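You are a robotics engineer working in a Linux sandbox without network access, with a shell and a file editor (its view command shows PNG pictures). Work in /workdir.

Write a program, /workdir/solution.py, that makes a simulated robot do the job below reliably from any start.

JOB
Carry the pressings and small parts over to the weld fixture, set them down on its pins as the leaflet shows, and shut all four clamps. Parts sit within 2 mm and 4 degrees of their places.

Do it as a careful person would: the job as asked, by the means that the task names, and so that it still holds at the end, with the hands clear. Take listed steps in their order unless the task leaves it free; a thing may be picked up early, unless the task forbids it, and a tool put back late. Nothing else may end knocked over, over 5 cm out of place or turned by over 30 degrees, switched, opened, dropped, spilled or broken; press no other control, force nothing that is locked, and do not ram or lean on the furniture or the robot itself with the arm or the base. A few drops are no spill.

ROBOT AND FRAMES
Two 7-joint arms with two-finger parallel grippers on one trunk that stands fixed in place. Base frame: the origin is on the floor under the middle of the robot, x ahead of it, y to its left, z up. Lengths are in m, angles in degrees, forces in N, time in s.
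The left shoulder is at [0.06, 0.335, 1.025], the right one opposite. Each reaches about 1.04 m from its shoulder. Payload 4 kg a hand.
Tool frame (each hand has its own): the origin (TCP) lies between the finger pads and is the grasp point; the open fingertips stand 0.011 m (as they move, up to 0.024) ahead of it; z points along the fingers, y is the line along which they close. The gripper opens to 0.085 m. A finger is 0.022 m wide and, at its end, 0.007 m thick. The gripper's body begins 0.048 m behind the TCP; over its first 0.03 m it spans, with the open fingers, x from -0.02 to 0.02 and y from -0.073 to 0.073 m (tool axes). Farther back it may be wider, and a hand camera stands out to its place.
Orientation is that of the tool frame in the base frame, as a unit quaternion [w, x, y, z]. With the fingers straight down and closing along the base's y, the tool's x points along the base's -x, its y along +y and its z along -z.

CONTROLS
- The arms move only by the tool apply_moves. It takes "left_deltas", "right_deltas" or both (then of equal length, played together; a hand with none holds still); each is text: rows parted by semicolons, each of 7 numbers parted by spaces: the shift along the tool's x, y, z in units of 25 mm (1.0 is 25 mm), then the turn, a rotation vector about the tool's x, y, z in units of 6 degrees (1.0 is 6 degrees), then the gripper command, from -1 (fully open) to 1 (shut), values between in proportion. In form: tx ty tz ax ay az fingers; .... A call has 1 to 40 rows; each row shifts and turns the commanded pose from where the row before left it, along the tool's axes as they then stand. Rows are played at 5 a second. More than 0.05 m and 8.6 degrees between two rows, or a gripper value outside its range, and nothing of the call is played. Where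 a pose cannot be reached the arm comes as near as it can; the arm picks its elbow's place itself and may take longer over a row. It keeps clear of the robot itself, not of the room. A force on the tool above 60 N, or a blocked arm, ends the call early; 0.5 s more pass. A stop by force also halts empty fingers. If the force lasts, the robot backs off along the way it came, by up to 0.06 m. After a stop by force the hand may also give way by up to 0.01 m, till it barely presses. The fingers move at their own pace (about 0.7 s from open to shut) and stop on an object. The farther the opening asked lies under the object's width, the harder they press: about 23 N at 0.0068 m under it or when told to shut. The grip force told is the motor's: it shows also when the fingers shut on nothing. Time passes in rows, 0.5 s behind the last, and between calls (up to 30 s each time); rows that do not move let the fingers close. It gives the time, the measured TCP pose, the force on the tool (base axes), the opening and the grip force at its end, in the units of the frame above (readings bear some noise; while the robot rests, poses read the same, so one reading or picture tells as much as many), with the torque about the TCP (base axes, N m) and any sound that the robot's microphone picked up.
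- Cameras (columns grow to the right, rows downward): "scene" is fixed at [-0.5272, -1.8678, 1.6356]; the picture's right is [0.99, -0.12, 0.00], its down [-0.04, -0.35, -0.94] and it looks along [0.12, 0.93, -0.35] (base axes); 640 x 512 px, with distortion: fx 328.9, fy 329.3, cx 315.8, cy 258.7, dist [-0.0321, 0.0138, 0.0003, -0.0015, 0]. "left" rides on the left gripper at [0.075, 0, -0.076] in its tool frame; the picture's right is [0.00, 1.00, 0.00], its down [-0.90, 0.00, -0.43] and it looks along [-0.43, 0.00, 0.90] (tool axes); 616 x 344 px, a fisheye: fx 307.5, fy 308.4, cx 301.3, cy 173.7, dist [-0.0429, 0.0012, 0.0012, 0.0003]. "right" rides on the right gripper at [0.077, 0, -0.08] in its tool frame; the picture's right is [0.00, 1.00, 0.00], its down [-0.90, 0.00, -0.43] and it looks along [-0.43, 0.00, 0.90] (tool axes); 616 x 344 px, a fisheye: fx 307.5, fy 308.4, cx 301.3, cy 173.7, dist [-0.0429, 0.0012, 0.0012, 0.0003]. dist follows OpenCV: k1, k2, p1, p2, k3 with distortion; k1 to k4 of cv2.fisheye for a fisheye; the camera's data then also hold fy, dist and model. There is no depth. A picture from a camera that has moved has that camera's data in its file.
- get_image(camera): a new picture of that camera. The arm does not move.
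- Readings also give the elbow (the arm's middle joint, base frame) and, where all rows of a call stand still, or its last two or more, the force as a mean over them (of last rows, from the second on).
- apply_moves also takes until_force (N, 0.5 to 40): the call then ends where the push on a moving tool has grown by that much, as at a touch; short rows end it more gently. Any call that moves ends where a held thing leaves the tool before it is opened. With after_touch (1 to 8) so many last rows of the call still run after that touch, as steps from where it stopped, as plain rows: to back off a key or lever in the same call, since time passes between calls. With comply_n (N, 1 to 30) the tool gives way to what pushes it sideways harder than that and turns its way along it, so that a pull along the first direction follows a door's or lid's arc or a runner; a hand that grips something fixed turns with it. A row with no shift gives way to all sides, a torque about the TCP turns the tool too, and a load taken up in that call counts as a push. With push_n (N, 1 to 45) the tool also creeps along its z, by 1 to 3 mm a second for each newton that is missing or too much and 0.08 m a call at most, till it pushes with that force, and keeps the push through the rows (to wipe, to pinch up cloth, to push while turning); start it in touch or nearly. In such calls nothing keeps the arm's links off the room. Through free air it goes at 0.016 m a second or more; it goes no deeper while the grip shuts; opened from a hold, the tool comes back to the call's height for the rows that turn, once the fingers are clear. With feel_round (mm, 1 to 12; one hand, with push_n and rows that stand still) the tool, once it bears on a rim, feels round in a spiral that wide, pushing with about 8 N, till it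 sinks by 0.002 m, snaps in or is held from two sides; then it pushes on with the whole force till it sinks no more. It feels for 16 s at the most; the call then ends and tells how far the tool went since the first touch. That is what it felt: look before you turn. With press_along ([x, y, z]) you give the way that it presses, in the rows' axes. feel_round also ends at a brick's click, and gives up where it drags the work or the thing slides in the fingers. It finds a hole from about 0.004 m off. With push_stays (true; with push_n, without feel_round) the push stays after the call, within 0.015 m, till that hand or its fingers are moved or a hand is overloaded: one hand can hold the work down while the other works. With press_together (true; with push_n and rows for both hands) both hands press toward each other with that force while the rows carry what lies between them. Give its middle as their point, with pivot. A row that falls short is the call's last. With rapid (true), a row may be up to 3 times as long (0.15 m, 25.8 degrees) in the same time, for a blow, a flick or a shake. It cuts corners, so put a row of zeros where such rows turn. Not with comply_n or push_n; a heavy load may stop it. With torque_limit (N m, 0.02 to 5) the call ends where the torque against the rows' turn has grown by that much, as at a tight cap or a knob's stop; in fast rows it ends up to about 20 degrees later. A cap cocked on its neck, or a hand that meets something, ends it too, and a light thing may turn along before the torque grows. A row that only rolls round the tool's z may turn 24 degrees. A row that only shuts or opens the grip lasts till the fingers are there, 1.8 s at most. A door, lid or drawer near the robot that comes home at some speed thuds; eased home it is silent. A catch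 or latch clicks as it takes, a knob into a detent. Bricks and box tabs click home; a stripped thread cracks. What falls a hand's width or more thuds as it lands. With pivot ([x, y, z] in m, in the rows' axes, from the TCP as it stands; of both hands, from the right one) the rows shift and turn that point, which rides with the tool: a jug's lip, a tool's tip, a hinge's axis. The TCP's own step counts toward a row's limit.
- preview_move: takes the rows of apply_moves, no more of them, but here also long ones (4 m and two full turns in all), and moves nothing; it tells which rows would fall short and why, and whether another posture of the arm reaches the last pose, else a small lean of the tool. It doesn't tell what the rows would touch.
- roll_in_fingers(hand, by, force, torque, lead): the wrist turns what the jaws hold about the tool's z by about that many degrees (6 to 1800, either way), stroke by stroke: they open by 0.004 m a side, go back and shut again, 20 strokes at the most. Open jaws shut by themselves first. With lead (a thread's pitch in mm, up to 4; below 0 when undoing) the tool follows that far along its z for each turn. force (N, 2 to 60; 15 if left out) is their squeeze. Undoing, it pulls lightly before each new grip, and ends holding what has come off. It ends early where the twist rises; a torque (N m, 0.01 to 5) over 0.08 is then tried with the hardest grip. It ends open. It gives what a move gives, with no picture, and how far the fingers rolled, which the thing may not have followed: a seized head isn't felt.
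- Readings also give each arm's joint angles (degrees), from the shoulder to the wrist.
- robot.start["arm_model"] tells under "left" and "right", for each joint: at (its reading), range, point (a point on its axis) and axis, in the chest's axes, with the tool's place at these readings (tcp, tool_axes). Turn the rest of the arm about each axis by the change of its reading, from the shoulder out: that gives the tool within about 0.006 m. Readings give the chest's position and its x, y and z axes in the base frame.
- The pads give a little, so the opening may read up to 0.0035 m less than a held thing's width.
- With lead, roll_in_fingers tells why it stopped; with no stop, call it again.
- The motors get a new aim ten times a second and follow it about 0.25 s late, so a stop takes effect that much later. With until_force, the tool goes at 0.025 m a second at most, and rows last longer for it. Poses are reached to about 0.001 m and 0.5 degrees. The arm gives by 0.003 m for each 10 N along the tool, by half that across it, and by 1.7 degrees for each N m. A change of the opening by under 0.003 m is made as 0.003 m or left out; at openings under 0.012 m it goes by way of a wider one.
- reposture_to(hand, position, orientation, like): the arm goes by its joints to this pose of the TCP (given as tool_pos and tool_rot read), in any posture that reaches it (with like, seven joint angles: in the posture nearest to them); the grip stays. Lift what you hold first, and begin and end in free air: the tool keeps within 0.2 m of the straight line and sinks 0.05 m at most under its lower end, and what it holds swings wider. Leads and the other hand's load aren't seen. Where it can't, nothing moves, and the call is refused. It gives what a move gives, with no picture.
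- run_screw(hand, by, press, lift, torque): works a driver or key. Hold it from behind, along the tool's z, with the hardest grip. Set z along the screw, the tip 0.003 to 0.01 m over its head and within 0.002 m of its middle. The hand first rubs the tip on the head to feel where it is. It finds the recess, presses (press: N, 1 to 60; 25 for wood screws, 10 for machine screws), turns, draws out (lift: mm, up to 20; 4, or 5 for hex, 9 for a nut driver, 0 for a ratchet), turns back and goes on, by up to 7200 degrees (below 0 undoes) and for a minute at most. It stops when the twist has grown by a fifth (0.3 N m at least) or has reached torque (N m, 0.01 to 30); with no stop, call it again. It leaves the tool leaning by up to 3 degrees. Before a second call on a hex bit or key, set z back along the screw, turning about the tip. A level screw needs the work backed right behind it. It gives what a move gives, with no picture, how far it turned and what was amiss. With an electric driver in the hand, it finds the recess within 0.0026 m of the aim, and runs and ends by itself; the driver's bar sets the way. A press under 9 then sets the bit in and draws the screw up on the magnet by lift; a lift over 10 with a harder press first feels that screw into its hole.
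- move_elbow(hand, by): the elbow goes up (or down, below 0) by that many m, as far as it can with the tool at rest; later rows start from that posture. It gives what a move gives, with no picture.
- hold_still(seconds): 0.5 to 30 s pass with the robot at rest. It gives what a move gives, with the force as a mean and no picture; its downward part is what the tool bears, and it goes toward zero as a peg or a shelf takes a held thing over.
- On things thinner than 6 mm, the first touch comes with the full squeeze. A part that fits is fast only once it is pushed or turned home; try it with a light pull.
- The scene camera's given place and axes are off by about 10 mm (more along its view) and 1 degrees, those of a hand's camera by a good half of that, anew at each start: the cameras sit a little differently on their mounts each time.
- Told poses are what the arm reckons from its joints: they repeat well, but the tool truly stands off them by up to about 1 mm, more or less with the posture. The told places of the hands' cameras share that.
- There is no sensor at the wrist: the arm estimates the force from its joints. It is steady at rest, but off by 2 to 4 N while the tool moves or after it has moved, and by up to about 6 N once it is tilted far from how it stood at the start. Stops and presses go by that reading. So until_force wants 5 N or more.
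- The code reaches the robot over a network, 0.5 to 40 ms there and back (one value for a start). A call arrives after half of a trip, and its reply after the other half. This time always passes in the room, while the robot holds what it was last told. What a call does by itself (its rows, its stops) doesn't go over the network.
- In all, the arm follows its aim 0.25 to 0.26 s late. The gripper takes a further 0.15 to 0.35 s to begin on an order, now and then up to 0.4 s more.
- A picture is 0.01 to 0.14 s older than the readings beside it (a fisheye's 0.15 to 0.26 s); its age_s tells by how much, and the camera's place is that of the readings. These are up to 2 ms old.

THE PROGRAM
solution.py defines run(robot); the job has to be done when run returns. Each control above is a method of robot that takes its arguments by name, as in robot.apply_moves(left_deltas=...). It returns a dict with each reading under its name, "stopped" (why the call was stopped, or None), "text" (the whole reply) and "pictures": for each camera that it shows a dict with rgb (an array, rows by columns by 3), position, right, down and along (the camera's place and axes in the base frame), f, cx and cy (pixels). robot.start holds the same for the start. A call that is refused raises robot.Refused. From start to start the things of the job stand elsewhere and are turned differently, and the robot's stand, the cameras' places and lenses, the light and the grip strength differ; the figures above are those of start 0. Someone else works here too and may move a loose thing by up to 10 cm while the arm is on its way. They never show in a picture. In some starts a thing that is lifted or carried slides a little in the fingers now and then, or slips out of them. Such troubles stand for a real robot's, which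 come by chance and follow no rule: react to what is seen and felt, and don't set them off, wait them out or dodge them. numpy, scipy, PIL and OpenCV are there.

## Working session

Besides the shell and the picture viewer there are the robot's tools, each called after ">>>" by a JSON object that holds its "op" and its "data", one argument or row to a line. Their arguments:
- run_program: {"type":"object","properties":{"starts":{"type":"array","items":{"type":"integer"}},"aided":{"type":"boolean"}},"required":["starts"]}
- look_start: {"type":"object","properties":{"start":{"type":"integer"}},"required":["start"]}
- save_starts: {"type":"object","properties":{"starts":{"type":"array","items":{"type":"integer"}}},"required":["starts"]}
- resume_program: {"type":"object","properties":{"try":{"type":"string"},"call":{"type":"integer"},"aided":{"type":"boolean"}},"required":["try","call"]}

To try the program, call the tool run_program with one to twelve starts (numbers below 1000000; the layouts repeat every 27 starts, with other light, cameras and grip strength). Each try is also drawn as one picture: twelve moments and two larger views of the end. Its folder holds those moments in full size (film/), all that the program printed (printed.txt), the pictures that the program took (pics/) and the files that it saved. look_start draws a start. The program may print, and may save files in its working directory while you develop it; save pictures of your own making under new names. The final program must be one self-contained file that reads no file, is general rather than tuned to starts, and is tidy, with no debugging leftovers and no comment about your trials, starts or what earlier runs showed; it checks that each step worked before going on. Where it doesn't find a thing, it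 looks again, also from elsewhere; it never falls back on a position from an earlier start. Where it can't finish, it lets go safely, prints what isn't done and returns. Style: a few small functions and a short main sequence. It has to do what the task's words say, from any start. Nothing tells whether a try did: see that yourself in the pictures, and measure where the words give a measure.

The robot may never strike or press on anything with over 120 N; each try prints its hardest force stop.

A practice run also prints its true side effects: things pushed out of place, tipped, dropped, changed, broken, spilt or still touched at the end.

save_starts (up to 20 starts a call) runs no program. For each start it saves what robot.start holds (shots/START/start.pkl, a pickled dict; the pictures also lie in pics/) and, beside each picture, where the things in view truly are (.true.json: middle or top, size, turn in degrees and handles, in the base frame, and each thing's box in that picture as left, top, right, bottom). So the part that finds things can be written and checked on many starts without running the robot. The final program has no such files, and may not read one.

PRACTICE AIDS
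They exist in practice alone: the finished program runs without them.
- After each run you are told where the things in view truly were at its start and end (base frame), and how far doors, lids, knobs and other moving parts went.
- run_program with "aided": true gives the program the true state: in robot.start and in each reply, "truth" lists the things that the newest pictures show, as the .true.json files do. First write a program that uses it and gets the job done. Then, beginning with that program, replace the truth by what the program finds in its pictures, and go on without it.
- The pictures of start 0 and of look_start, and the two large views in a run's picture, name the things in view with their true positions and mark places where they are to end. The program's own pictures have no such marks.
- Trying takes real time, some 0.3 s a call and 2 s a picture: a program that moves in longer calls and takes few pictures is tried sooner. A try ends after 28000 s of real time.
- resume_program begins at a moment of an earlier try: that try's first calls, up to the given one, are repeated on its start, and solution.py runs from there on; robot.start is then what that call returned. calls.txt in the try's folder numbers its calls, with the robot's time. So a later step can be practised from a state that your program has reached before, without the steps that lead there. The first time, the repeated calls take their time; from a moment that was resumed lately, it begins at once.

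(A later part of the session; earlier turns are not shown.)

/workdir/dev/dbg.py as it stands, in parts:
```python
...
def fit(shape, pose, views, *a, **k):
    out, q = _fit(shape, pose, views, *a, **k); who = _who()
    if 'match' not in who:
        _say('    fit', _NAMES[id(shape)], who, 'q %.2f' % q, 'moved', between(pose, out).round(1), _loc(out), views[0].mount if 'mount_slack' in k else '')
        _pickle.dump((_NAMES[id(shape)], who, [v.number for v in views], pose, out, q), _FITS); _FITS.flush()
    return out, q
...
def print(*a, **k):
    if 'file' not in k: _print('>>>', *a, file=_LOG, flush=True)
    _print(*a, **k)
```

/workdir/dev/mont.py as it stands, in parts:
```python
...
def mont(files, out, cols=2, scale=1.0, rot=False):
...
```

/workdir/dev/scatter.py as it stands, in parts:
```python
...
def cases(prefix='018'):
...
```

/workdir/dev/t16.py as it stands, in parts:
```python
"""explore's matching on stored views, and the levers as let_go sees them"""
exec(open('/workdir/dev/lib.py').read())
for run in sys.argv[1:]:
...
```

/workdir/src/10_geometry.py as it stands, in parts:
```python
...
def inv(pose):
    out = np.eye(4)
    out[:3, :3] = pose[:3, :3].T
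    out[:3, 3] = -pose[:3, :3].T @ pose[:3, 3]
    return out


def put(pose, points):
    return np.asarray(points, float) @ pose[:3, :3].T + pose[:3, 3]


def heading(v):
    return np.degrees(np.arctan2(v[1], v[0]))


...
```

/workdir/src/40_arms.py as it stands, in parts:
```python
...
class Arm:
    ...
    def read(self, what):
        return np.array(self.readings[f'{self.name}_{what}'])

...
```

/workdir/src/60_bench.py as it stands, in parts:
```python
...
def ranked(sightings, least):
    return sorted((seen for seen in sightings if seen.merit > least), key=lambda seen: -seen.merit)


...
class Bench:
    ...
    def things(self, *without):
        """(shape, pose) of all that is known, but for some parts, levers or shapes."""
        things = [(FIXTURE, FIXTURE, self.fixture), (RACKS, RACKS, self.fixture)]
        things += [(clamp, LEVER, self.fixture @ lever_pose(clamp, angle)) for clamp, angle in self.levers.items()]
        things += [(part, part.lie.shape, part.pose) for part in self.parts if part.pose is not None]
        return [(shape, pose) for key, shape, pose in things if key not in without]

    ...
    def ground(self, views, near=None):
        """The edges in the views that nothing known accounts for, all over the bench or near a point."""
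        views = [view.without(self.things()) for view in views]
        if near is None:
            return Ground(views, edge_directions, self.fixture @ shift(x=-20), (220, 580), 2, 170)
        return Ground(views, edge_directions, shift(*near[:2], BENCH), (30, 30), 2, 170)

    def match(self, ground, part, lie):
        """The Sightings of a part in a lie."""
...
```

View /tmp/m.png

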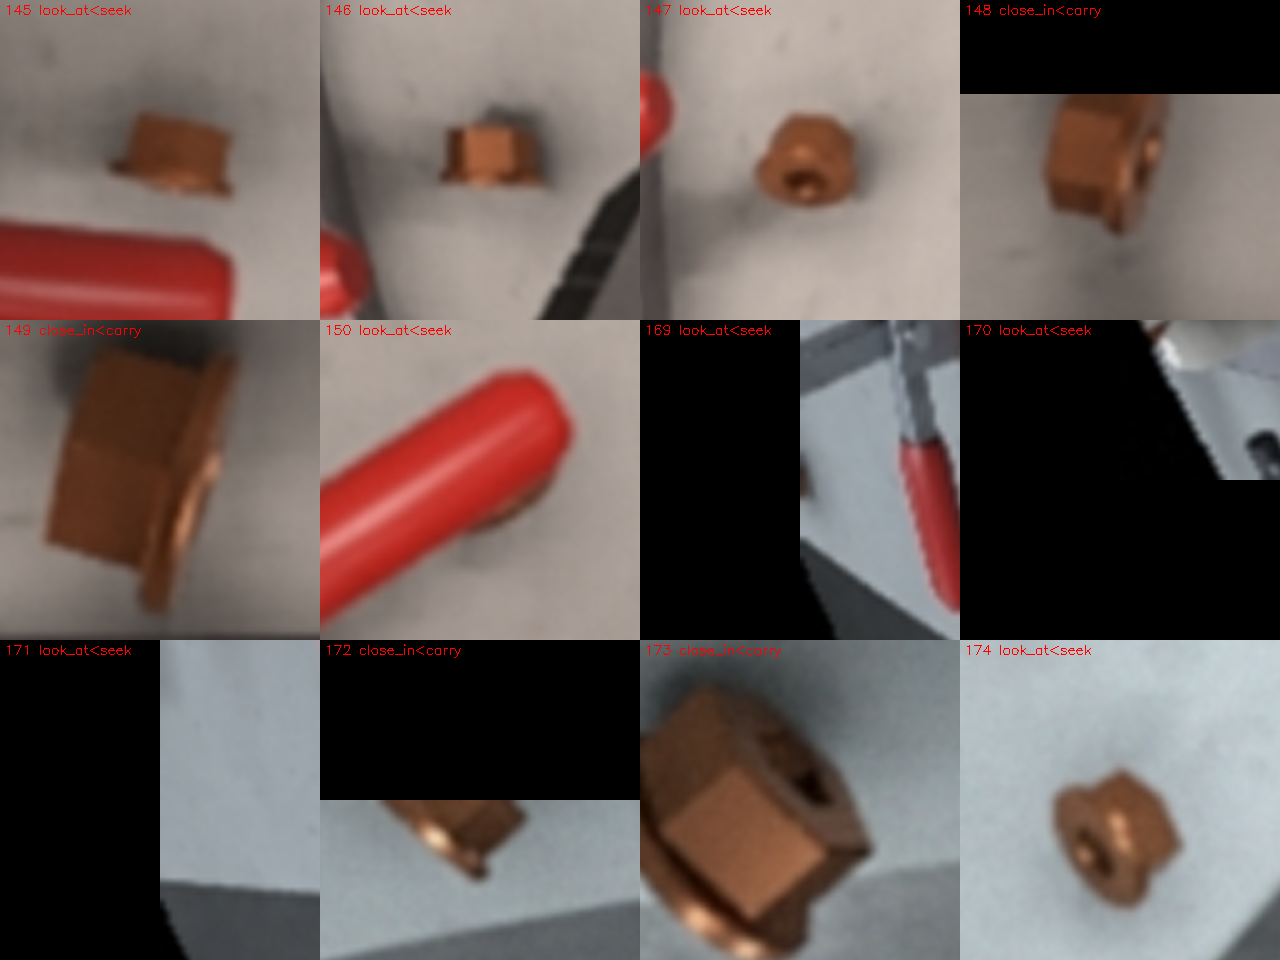

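```bash
cd /workdir; cat > dev/t18.py <<'E'
exec(open('/workdir/dev/lib.py').read())
ims=[]
for run,ns,P,name in eval(sys.argv[1]):
    V=load_views(run); b=bench_at(V[ns[0]]); P=put(b.fixture,P); part=next(p for p in b.parts if p.kind.name==name and p.pose is None); W=[V[n] for n in ns]; g=b.ground(W,P)
    for lie in part.kind.lies:
        r=ranked(b.match(g,part,lie),0)
        if not r: continue
        pose=r[0].pose; qs=[fit(lie.shape,pose,[v],(.01,.01,0,0,0,0),b.things(part),(2,))[1] for v in g.views]
        print(run,part.kind.lies.index(lie) if 0 else [l is lie for l in part.kind.lies].index(True),'%.2f'%r[0].merit,np.round(qs,2),(inv(b.fixture)@pose)[:3,3],heading((inv(b.fixture)@pose)[:3,0]))
        if lie is part.kind.lies[int(sys.argv[2])]:
            for v in W: ims.append(draw(v,[(lie.shape,pose)],6,crop=(pose[:3,3]+(0,0,10),int(sys.argv[3]))))
mont(ims,'/tmp/m.png',3)
E
python3 dev/t18.py "[('020_start154',(136,137,138),(6,-245,10),'weld nut'),('020_start160',(158,159,160),(-203,288,10),'weld nut')]" 2 28
```

```text
020_start154 0 0.40 [0.46 0.51 0.37] [   3.6  -244.39   -0.71] -2.5231581089760944
020_start154 1 0.45 [0.7  0.6  0.59] [   3.19 -244.49   -0.71] -0.3650768994214116
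020_start154 2 0.00 [0.06 0.06 0.02] [   8.49 -225.54   -0.71] 90.40601629719325
020_start160 0 0.41 [0.21 0.32 0.3 ] [-201.86  287.46   -0.71] -7.3758675455443905
020_start160 1 0.36 [0.22 0.19 0.23] [-198.55  286.26   -0.71] 0.929702489411016
020_start160 2 0.47 [0.56 0.45 0.47] [-202.82  287.73   -0.71] 27.992880597283992
```

View /tmp/m.png

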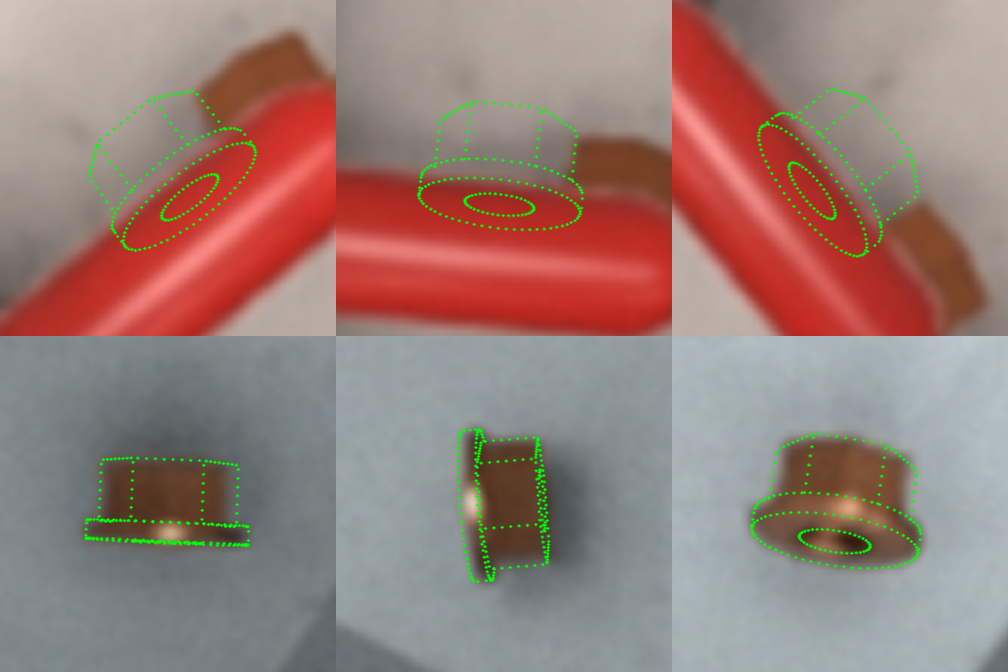

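```bash
cd /workdir; cat > dev/cases.py <<'E'
"""labelled inspections from the aided runs -> /tmp/cases.pkl"""
exec(open('/workdir/dev/lib.py').read())
_K = {'black cross member': 'cross member', 'black floor pressing': 'floor pressing', 'coppered weld nut': 'weld nut', 'gold crush tube': 'crush tube', 'silver reinforcement channel': 'channel', 'silver seat bracket': 'seat bracket'}
out=[]
for run in sorted(r for r in os.listdir('/workdir/runs') if r[:3] in ('014','015','016','019')):
    shots=unpickle(f'/workdir/runs/{run}/shots.pkl'); n=0; seen=[]
    while n<len(shots)-2:
        tri=shots[n:n+3]
        if not all('inspect' in s['tag'] for s in tri): n+=1; continue
        st=tri[0]['state']; F=st['fixture']; lost={k for k,p,s in st['parts'] if p is None}
        # where the three cameras look
        A=np.zeros((3,3)); B=np.zeros(3)
        for s in tri: d=np.array(s['along']); M=np.eye(3)-np.outer(d,d); A+=M; B+=M@np.array(s['position'])*1000
        P=np.linalg.solve(A+1e-6*np.eye(3),B); things={}
        for s in tri:
            t=s['truth'] or []; t=t['things'] if isinstance(t,dict) else t
            for x in t:
                if _K.get(x['name']) in lost: things[(x['name'],tuple(np.round(x['centre'],2)))]=x
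        near=sorted((x for x in things.values() if not any(p is not None and k==_K[x['name']] and np.linalg.norm(p[:2,3]-np.array(x['centre'][:2])*1000)<8 for k,p,s in st['parts'])),key=lambda x:np.linalg.norm(np.array(x['centre'][:2])*1000-P[:2]))
        if near and np.linalg.norm(np.array(near[0]['centre'][:2])*1000-P[:2])<30:
            x=near[0]; c=np.array(x['centre'])*1000; key=(x['name'],tuple((c/2).round()))
            if key not in seen: seen.append(key); out.append(dict(run=run,ns=(n,n+1,n+2),name=_K[x['name']],c=c,tilt=x.get('tilt'),yaw=x.get('yaw'),P=P))
        elif not near or np.linalg.norm(np.array(near[0]['centre'][:2])*1000-P[:2])>70:
            if len(lost)==1: out.append(dict(run=run,ns=(n,n+1,n+2),name=list(lost)[0],c=None,tilt=None,yaw=None,P=P))
        n+=3
pickle.dump(out,open('/tmp/cases.pkl','wb'))
from collections import Counter
print(len(out),Counter((c['name'],None if c['c'] is None else 10*round((c['tilt'] or 0)/10)) for c in out))
E
python3 dev/cases.py
```

```text
189 Counter({('crush tube', None): 55, ('channel', None): 24, ('weld nut', 0): 15, ('seat bracket', None): 14, ('seat bracket', 0): 13, ('crush tube', 0): 8, ('channel', 0): 8, ('crush tube', 90): 8, ('seat bracket', 180): 6, ('channel', 20): 5, ('weld nut', None): 5, ('seat bracket', 90): 4, ('crush tube', 180): 4, ('weld nut', 180): 3, ('weld nut', 110): 3, ('weld nut', 20): 3, ('seat bracket', 160): 2, ('floor pressing', 0): 2, ('channel', 10): 2, ('weld nut', 130): 2, ('seat bracket', 100): 1, ('channel', 90): 1, ('weld nut', 100): 1})
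```

```bash
cd /workdir; cp -r src /tmp/src_v4; ls; ls dev src; wc -l src/*; cat src/10_geometry.py src/20_models.py
```

```text
__pycache__
dev
pics
runs
shots
solution.py
src
start0
dev:
ba.py
base.py
brief.sh
cam.py
cases.py
dbg.py
drops.py
e1.py
e2.py
e3.py
e4.py
e5.py
e6.py
exp_aim.py
exp_drop.py
exp_fall.py
exp_scatter.py
he0.npy
holds.py
inhand.py
lib.py
mk.sh
mock.py
mont.py
ortho.py
scatter.py
scatter018.pkl
shapefit.py
slips.py
slips2.py
story.py
t1.py
t10.py
t11.py
t12.py
t13.py
t14.py
t15.py
t16.py
t17.py
t18.py
t2.py
t3.py
t4.py
t5.py
t6.py
t7.py
t8.py
t9.py
top.py

src:
10_geometry.py
20_models.py
30_views.py
40_arms.py
50_plans.py
60_bench.py
70_job.py
  165 src/10_geometry.py
  186 src/20_models.py
  228 src/30_views.py
  168 src/40_arms.py
  208 src/50_plans.py
  246 src/60_bench.py
  275 src/70_job.py
 1476 total
from collections import namedtuple
from copy import copy
from functools import cached_property, lru_cache
from itertools import chain

import cv2
import numpy as np
from scipy.ndimage import minimum_filter1d
from scipy.spatial import ConvexHull, cKDTree
from scipy.spatial.transform import Rotation


# ---------------------------------------------------------------- poses (4 x 4, mm and degrees)

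def shift(x=0., y=0., z=0.):
    pose = np.eye(4)
    pose[:3, 3] = x, y, z
    return pose


def turn(x=0., y=0., z=0.):
    pose = np.eye(4)
    pose[:3, :3] = Rotation.from_rotvec([x, y, z], degrees=True).as_matrix()
    return pose


def lean(bearing, tilt):
    """A tool's turn: the fingers tilt out from the vertical toward a bearing, the camera on their outer side."""
    return turn(z=bearing) @ turn(y=-tilt) @ turn(x=180)


def nudge(v):
    """The pose of a shift v[:3] and a rotation vector v[3:]."""
    return shift(*v[:3]) @ turn(*v[3:])


def between(a, b):
    """The nudge that leads from pose a to pose b, in a's axes."""
    d = inv(a) @ b
    return np.r_[d[:3, 3], Rotation.from_matrix(d[:3, :3]).as_rotvec(degrees=True)]


def inv(pose):
    out = np.eye(4)
    out[:3, :3] = pose[:3, :3].T
    out[:3, 3] = -pose[:3, :3].T @ pose[:3, 3]
    return out


def put(pose, points):
    return np.asarray(points, float) @ pose[:3, :3].T + pose[:3, 3]


def heading(v):
    return np.degrees(np.arctan2(v[1], v[0]))


def wrap(angle, period=360.):
    return (angle + period / 2) % period - period / 2


def tilt_of(pose):
    return np.degrees(np.arccos(np.clip(pose[2, 2], -1, 1)))


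# ---------------------------------------------------------------- shapes

class Solid:
    """A convex body, with its faces as half spaces and its edges with their two normals."""

    def __init__(self, points, matched=True):
        self.points, self.matched = np.array(points, float), matched
        hull = ConvexHull(self.points)
        self.triangles, self.planes = hull.simplices, np.unique(hull.equations.round(6), axis=0)
        self.edges = np.array([
            [*self.points[np.delete(hull.simplices[i], k)], hull.equations[i, :3], hull.equations[j, :3]]
            for i in range(len(hull.simplices)) for k, j in enumerate(hull.neighbors[i])
            if i < j and hull.equations[i, :3] @ hull.equations[j, :3] < 0.9999])

    def skin(self):
        """Points all over the surface, about 2 mm apart."""
        for corners in self.points[self.triangles]:
            a, b, c = corners[np.argsort(-np.linalg.norm(np.roll(corners, 1, 0) - np.roll(corners, 2, 0), axis=1))]
            u, v = np.meshgrid(*(np.linspace(0, 1, int(np.linalg.norm(d - a) / 2) + 2) for d in (b, c)))
            yield (a + u[..., None] * (b - a) + v[..., None] * (c - a))[u + v < 1.001]

    def hides(self, points, eye):
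        depth = points @ self.planes[:, :3].T + self.planes[:, 3] + 0.3
        rate = (eye - points) @ self.planes[:, :3].T
        cross = -depth / np.where(np.abs(rate) < 1e-9, 1e-9, rate)
        enter = np.where(rate <= -1e-9, cross, 0).max(1)
        leave = np.where(rate > -1e-9, cross, 1).min(1)
        return np.maximum(enter, 0) < np.minimum(leave, 1)


def box(x, y, z, matched=True):
    """Each side is a range, or a half width about zero."""
    x, y, z = ((-s, s) if np.isscalar(s) else s for s in (x, y, z))
    return Solid([(a, b, c) for a in x for b in y for c in z], matched)


def circle(x, y, z, radius, sides=20):
    a = np.arange(sides) * 2 * np.pi / sides
    return np.c_[x + radius * np.cos(a), y + radius * np.sin(a), np.full(sides, z)]


def post(x, y, levels, sides=20, matched=True):
    """An upright round body through (height, radius) levels."""
    return Solid(np.vstack([circle(x, y, z, r, sides) for z, r in levels]), matched)


def rim(points, up=1.):
    """The edges of a hole or a mark in a level face."""
    return np.array([[a, b, (0, 0, up), (0, 0, up / 2)] for a, b in zip(points, np.roll(points, 1, 0))])


class Shape:
    def __init__(self, solids, rims=(), spacing=3.):
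        self.solids, self.rims, self.spacing = solids, rims, spacing
        edges = np.vstack([s.edges for s in solids if s.matched] + list(rims))
        length = np.linalg.norm(edges[:, 1] - edges[:, 0], axis=1)
        count = np.ceil(length / spacing).astype(int)
        along = np.concatenate([(np.arange(n) + .5) / n for n in count])[:, None]
        edges = np.repeat(edges, count, 0)
        points = edges[:, 0] + along * (edges[:, 1] - edges[:, 0])
        self.points, self.normals = points, edges[:, 2:]
        self.tangents = (edges[:, 1] - edges[:, 0]) / np.repeat(length, count)[:, None]
        self.sharp = (edges[:, 2] * edges[:, 3]).sum(1) < 0.7
        self.corners = np.vstack([s.points for s in solids])
        self.middles = np.array([s.points.mean(0) for s in solids])
        self.radii = np.array([np.linalg.norm(s.points - s.points.mean(0), axis=1).max() for s in solids])

    def moved(self, pose):
        rims = [rim @ pose[:3, :3].T + np.outer((1, 1, 0, 0), pose[:3, 3]) for rim in self.rims]
        return Shape([Solid(put(pose, solid.points), solid.matched) for solid in self.solids], rims, self.spacing)

    def resting(self, rotation):
        """The pose in which the shape, so turned, stands on the origin."""
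        corners = put(rotation, self.corners)
        return shift(*-(corners.min(0) + corners.max(0))[:2] / 2, -corners[:, 2].min()) @ rotation

    def foot(self, pose):
        """The point under the shape's origin, level with its lowest corner."""
        return np.r_[pose[:2, 3], put(pose, self.corners)[:, 2].min()]

    @cached_property
    def skin(self):
        return np.vstack([points for solid in self.solids for points in solid.skin()])

    def hides(self, points, eye):
        hidden = np.zeros(len(points), bool)
        if len(points):
            middle = points.mean(0)
            sight, spread = eye - middle, np.linalg.norm(points - middle, axis=1).max()
            along = np.clip((self.middles - middle) @ sight / (sight @ sight), 0, 1)
            near = np.linalg.norm(self.middles - middle - along[:, None] * sight, axis=1) < self.radii + spread
            for k in np.flatnonzero(near):
                hidden |= self.solids[k].hides(points, eye)
        return hidden

    def outline(self, eye):
        """Which edge points an eye sees, at a place in the shape's own frame."""
        facing = np.einsum('ijk,ik->ij', self.normals, eye - self.points) > 0
        index = np.flatnonzero(np.where(self.sharp, facing.any(1), facing[:, 0] != facing[:, 1]))
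        return index[~self.hides(self.points[index], eye)]


# ---------------------------------------------------------------- the gripper, the fixture and the parts

BENCH, BENCH_EDGE, RACK_TOP = 740., -235., 24.
PIN_Y, PIN_TIP = 70., 100.
SIDES = (1, -1)
LEVER_SHUT, LEVER_OPEN = 0., 95.


def fingertip(opening):
    """How far the fingertips stand ahead of the TCP."""
    return np.sqrt(57 ** 2 - (opening / 2 - 5) ** 2) - 32.3


@lru_cache(None)
def fingers(opening):
    half, tip = opening / 2, fingertip(opening)
    pads = [box(12.5, (s * (half - 1), s * (half + 10)), (tip - 40, tip + 1.5)) for s in SIDES]
    links = [box(21, (s * (half - 8), s * (half + 34)), (-60, tip - 33)) for s in SIDES]
    return pads + links


OPEN_PADS = Shape([box(11, (s * a, s * b), (fingertip(85) - 37.5, fingertip(85)))
                   for a, b in ((42.5, 43.8), (43.8, 49.5)) for s in SIDES], spacing=1.5)


@lru_cache(None)
def hand_balls(opening):
    """The hand, its camera and the wrist as balls (x, y, z, radius) in the tool frame."""
    half, tip = opening / 2, fingertip(opening)
    finger = [(x, half + 3.5, tip - back, 3.5) for x in (-7.5, 0, 7.5) for back in (3, 9, 15, 22, 29)]
    finger += [(0, half + 8.5, tip - back, 5) for back in (10, 18, 26)]
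    link = np.linspace((1.25 * half + 12, tip - 47), (56 + .15 * half, -64 - .52 * half), 4)
    finger += [(x * s, y, z, r) for s in SIDES for x, y, z, r in (
        (5, half + 8, tip - 37, 9), (9, half / 2 + 8, tip - 56, 11), *((5, y, z, 11) for y, z in link))]
    finger += [(0, 20, -68, 21), (0, 34, -88, 21), (-44, 5, -96, 15), (-44, 5, -112, 15), (55, 28, -162, 22)]
    body = [(x, y, z, 14) for x, y, z in circle(0, 0, -113, 25, 10)] + [(80, 0, -100, 24), (52, 0, -114, 14), (55, 0, -162, 22)]
    body += [(0, 0, z, r) for z, r in ((-88, 23), (-138, 40), (-180, 46), (-220, 48), (-260, 50), (-305, 55))]
    return np.array(body + [(x, s * y, z, r) for x, y, z, r in finger for s in SIDES])


def hinge(x, y, z, facing):
    """A clamp's frame: its lever turns about y, and x points in over the work."""
    return shift(x, y, z) @ turn(z=facing)


CLAMPS = {'left front': hinge(-79, 108, 60, 0), 'right front': hinge(-79, -108, 60, 0),
          'left end': hinge(0, 168, 88, -90), 'right end': hinge(0, -168, 88, 90)}
LEVER = Shape([post(0, 0, [(32.3, 6.5), (37, 8.4), (80, 8.4), (85.3, 5.5)]), box(6, 4, (0, 36), False),
               box((-6, 60), 5, 7, False), box((46, 62), 8, (-19, 16), False)], spacing=2)


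def lever_pose(clamp, angle):
    return CLAMPS[clamp] @ turn(y=-angle)


def fixture_solids():
    solids = [box((-101, 91), 189, (0, 16))]
    for s in SIDES:
        solids += [box(45.7, (s * 100, s * 124), (16, 32.5)), box(14.7, (s * 154, s * 182.5), (16, 66)),
                   box((-93, -65.5), (s * 93.3, s * 122.8), (16, 38)),
                   post(0, s * PIN_Y, [(16, 15.9), (22, 15.9)]), post(0, s * PIN_Y, [(22, 10.9), (40.5, 10.9)]),
                   post(0, s * PIN_Y, [(40.5, 4.5), (84, 4.5), (PIN_TIP, 1.3)])]
        solids += [box((t * 21, t * 45), (s * 101.2, s * 122.9), (32.5, 40.5)) for t in SIDES]
        solids += [post(x, s * 172, [(16, 5.3), (20, 5.3)], 12) for x in (-85, 75)]
        for x, y in ((-61.6, s * 35), (69.4, s * 122)):
            solids += [post(x, y, [(16, 10.8), (19, 10.8)]), post(x, y, [(19, 8.9), (74, 8.9), (88, 4.6)])]
    return solids + [Solid(put(pose, box(13, 12, (-22, 9)).points), False) for pose in CLAMPS.values()]


def walls(foot, head, thickness, length):
    """A pair of sloping walls along y, each from an outer (x, z) at its foot to one at its head."""
    return [Solid([(s * (x - d), y, z) for x, z in (foot, head) for d in (0, thickness) for y in (length, -length)])
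            for s in SIDES]


def pin_holes(z, radius, up=1.):
    return [rim(circle(0, s * PIN_Y, z, radius), up) for s in SIDES]


FIXTURE = Shape(fixture_solids(), spacing=4)
FLOOR = Shape(
    [Solid([(5 + s * x, t * y, z) for x, y in ((55, 132), (52.7, 137.7), (47, 140))
            for s in SIDES for t in SIDES for z in (0, 2)]), box((60.3, 62.3), 106, (2, 26))],
    pin_holes(2, 4.7) + [rim(circle(0, 0, 2, 8.7)), rim(np.array([(43, 18, 2), (43, -18, 2), (54.6, -18, 2), (54.6, 18, 2)]))])
CHANNEL = Shape([box(12.8, 95, (0, 1.5))] + walls((14.3, 0), (15.6, 16), 1.5, 95), pin_holes(1.5, 4.9) + pin_holes(0, 4.9, -1), 2.5)
TUBE = Shape([post(0, 0, [(0, 8.65), (26, 8.65)])], [rim(circle(0, 0, 26, 5.5)), rim(circle(0, 0, 0, 5.5), -1)], 1.5)
CROSS = Shape(
    [Solid([(s * x, t * 130, z) for x, z in ((23.8, 2), (18.6, 30)) for s in SIDES for t in SIDES]), box(40, 130, (0, 2))],
    pin_holes(30, 4.8) + [rim(circle(0, s * 25, 30, 7.8)) for s in SIDES])
BRACKET = Shape([box(21.5, 20, (20, 22))] + walls((25.3, 0), (21.5, 20), 2, 20),
                [rim(circle(0, 0, 22, 5)), rim(circle(0, 0, 20, 5), -1)], 1.5)
NUT = Shape([post(0, 0, [(0, 12.6), (3, 12.6)]), post(0, 0, [(3, 10.7), (13, 10.7)], 6)],
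            [rim(circle(0, 0, 13, 5.4, 6)), rim(circle(0, 0, 0, 5.4), -1)], 1.5)
RACKS = Shape([part for y, half in ((390, 54), (-385, 45)) for part in (
    box(110, (y - 15, y + 15), (0, 7)), *(box((s * 85, s * 105), (y - half, y + half), (0, RACK_TOP)) for s in SIDES))])


# ---------------------------------------------------------------- how the parts lie and how they are held

# pose: the tool's in the part's frame. width, wide: the opening on the part, and to get round it.
Hold = namedtuple('Hold', 'cost pose width wide')
# period: the turn after which a part looks the same. A part that has tumbled is taken with one of the holds
# in turns and set down as righted shows, which is a step nearer to upright.
Lie = namedtuple('Lie', 'shape period holds turns righted', defaults=((), None))
# roll: how far a part may lean as it goes down the pins. rests: the levels and slopes on which it may lie.
# The first lie is the upright one.
Kind = namedtuple('Kind', 'name seats roll warm rests lies')


def on_tips(tilt, opening):
    """The pose of a tool that tilts toward x and stands on the origin with the lowest edge of its fingertips."""
    return lean(0, tilt) @ shift(11, 0, -fingertip(opening))


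def pinches(width, wide, low, top, bearings, at=(0, 0), cost=0., best=20, steepest=64):
    """Holds from the height low up to top, the fingers tilted toward a bearing, their patch of contact centred.

    Each comes also in a dearer form for tight places: higher up, and with the fingers less far open.
    """
    holds = []
    for more, wide, low in ((0, wide, low), (6, max(width + 7, 13), min((low + top) / 2, low + 6))):
        for tilt in (tilt for tilt in (0, 10, 20, 28, 36, 44, 50, 57, 64) if tilt <= steepest):
            t, depth = np.radians(max(tilt, 1)), (top - low) / 2
            middle = (min(depth / np.tan(t), 22 / np.cos(t) - depth * np.tan(t)) - depth * np.tan(t)) / 2
            holds += [Hold(cost + more + abs(tilt - best) / (4 + .3 * best),
                           shift(*at, low) @ turn(z=bearing) @ shift(x=-middle) @ on_tips(tilt, width), width, wide)
                      for bearing in bearings]
    return holds


def turning_pinches(righted, width, wide, lows, tilts):
    """Holds that close along x, with the fingertips' lowest corner at the heights lows before and after a turn."""
    holds = []
    for tilt in tilts:
        corners = put(lean(90, tilt), [(s * 11, 0, fingertip(width)) for s in SIDES])
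        z = lows[0] - corners[:, 2].min()
        y = (lows[1] - put(righted, corners + (0, 0, z))[:, 2].min()) / righted[2, 1]
        holds += [Hold(abs(tilt - np.median(tilts)) / 10, shift(0, y, z) @ lean(90, tilt) @ turn(z=flip), width, wide)
                  for flip in (0, 180)]
    return holds


def tumbled(shape, rotation, period, holds, back, turning=None, above=0.):
    """The lie of a part after a rotation. back is the rotation that rights it, with these holds or with turning ones."""
    shape = shape.moved(shape.resting(rotation))
    righted = shift(z=above) @ shape.resting(back)
    return Lie(shape, period, holds, turning_pinches(righted, *turning) if turning else holds, righted)


def on_pins(z):
    return [shift(0, s * PIN_Y, z) for s in SIDES]


ALONG_Y, QUARTER = (90, -90), (30, 38, 45, 52, 60)
ON_BENCH = [shift(z=z) for z in (0, 16, 45, 75, 54, RACK_TOP)]
ON_RACK = [shift(z=RACK_TOP), shift(z=14) @ turn(x=10), shift(z=14) @ turn(x=-10), shift(),
           shift(z=13) @ turn(y=14), shift(z=13) @ turn(y=-14), shift(z=43)]
KINDS = [
    Kind('floor pressing', [shift(z=42)], 10, False, ON_RACK, [
        Lie(FLOOR, 360, pinches(2, 24, 4.5, 26, ALONG_Y, (61.3, 0), steepest=50))]),
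    Kind('channel', [shift(z=44)], 10, False, ON_BENCH, [
        Lie(CHANNEL, 180, pinches(31, 46, 4, 16, [90], steepest=50)),
        tumbled(CHANNEL, turn(y=85.4), 360, pinches(16, 30, 17, 31, ALONG_Y, steepest=36), turn(y=-38)),
        tumbled(CHANNEL, turn(y=180), 180, pinches(30, 42, 7, 16, [90], steepest=28), turn(y=-62), above=12)]),
    Kind('crush tube', on_pins(45.5), 0, True, ON_BENCH, [
        Lie(TUBE, 15, pinches(17.3, 31, 14, 26, [0])),
        tumbled(TUBE, turn(x=90), 180, pinches(17.3, 29, 3, 14, [90]) + pinches(26, 38, 3, 17, [0]),
                turn(x=-90), (17.3, 29, (2.5, 4), QUARTER))]),
    Kind('cross member', [shift(z=44)], 7, False, ON_RACK, [
        Lie(CROSS, 180, pinches(44, 60, 12, 17, [90], best=0, steepest=50))]),
    Kind('seat bracket', on_pins(54), 0, False, ON_BENCH, [
        Lie(BRACKET, 180, pinches(48, 64, 7, 16, [90]) + pinches(40, 55, 14, 22, [0], cost=2)),
        tumbled(BRACKET, turn(x=180), 180, pinches(50, 64, 12, 32, [90]) + pinches(2, 20, 11, 22, ALONG_Y, (23.4, 0), 2)
                + pinches(40, 55, 5, 22, (0, 180), (23.4, 0), 2),
                turn(x=-90), (50, 64, (6, 9), QUARTER)),
        tumbled(BRACKET, turn(x=90), 360, pinches(49, 64, 24, 40, ALONG_Y) + pinches(2, 18, 28, 40, (0, 180), (0, -10), 2),
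                turn(x=-90), (48, 64, (9, 5), QUARTER)),
        tumbled(BRACKET, turn(x=100.7) @ turn(z=90), 360, pinches(40, 55, 28, 44, ALONG_Y, (0, -10)),
                turn(x=-90), (40, 55, (10, 12), QUARTER))]),
    Kind('weld nut', on_pins(76), 0, True, ON_BENCH, [
        Lie(NUT, 60, pinches(19, 34, 4.5, 13, [30]) + pinches(19, 34, 4.5, 13, [0], cost=4)),
        tumbled(NUT, turn(x=180), 15, pinches(25.5, 37, 5, 18, [0]), turn(x=-73), (25.5, 37, (2.5, 2.5), (22, 30, 37, 44, 51))),
        tumbled(NUT, turn(x=109), 360, pinches(25, 37, 5, 20, ALONG_Y, (0, 5)) + pinches(14, 28, 7, 22, (0, 180), cost=2),
                turn(x=-72), (25, 37, (2.5, 2.5), (12, 20, 28, 36)), above=3)])]
```

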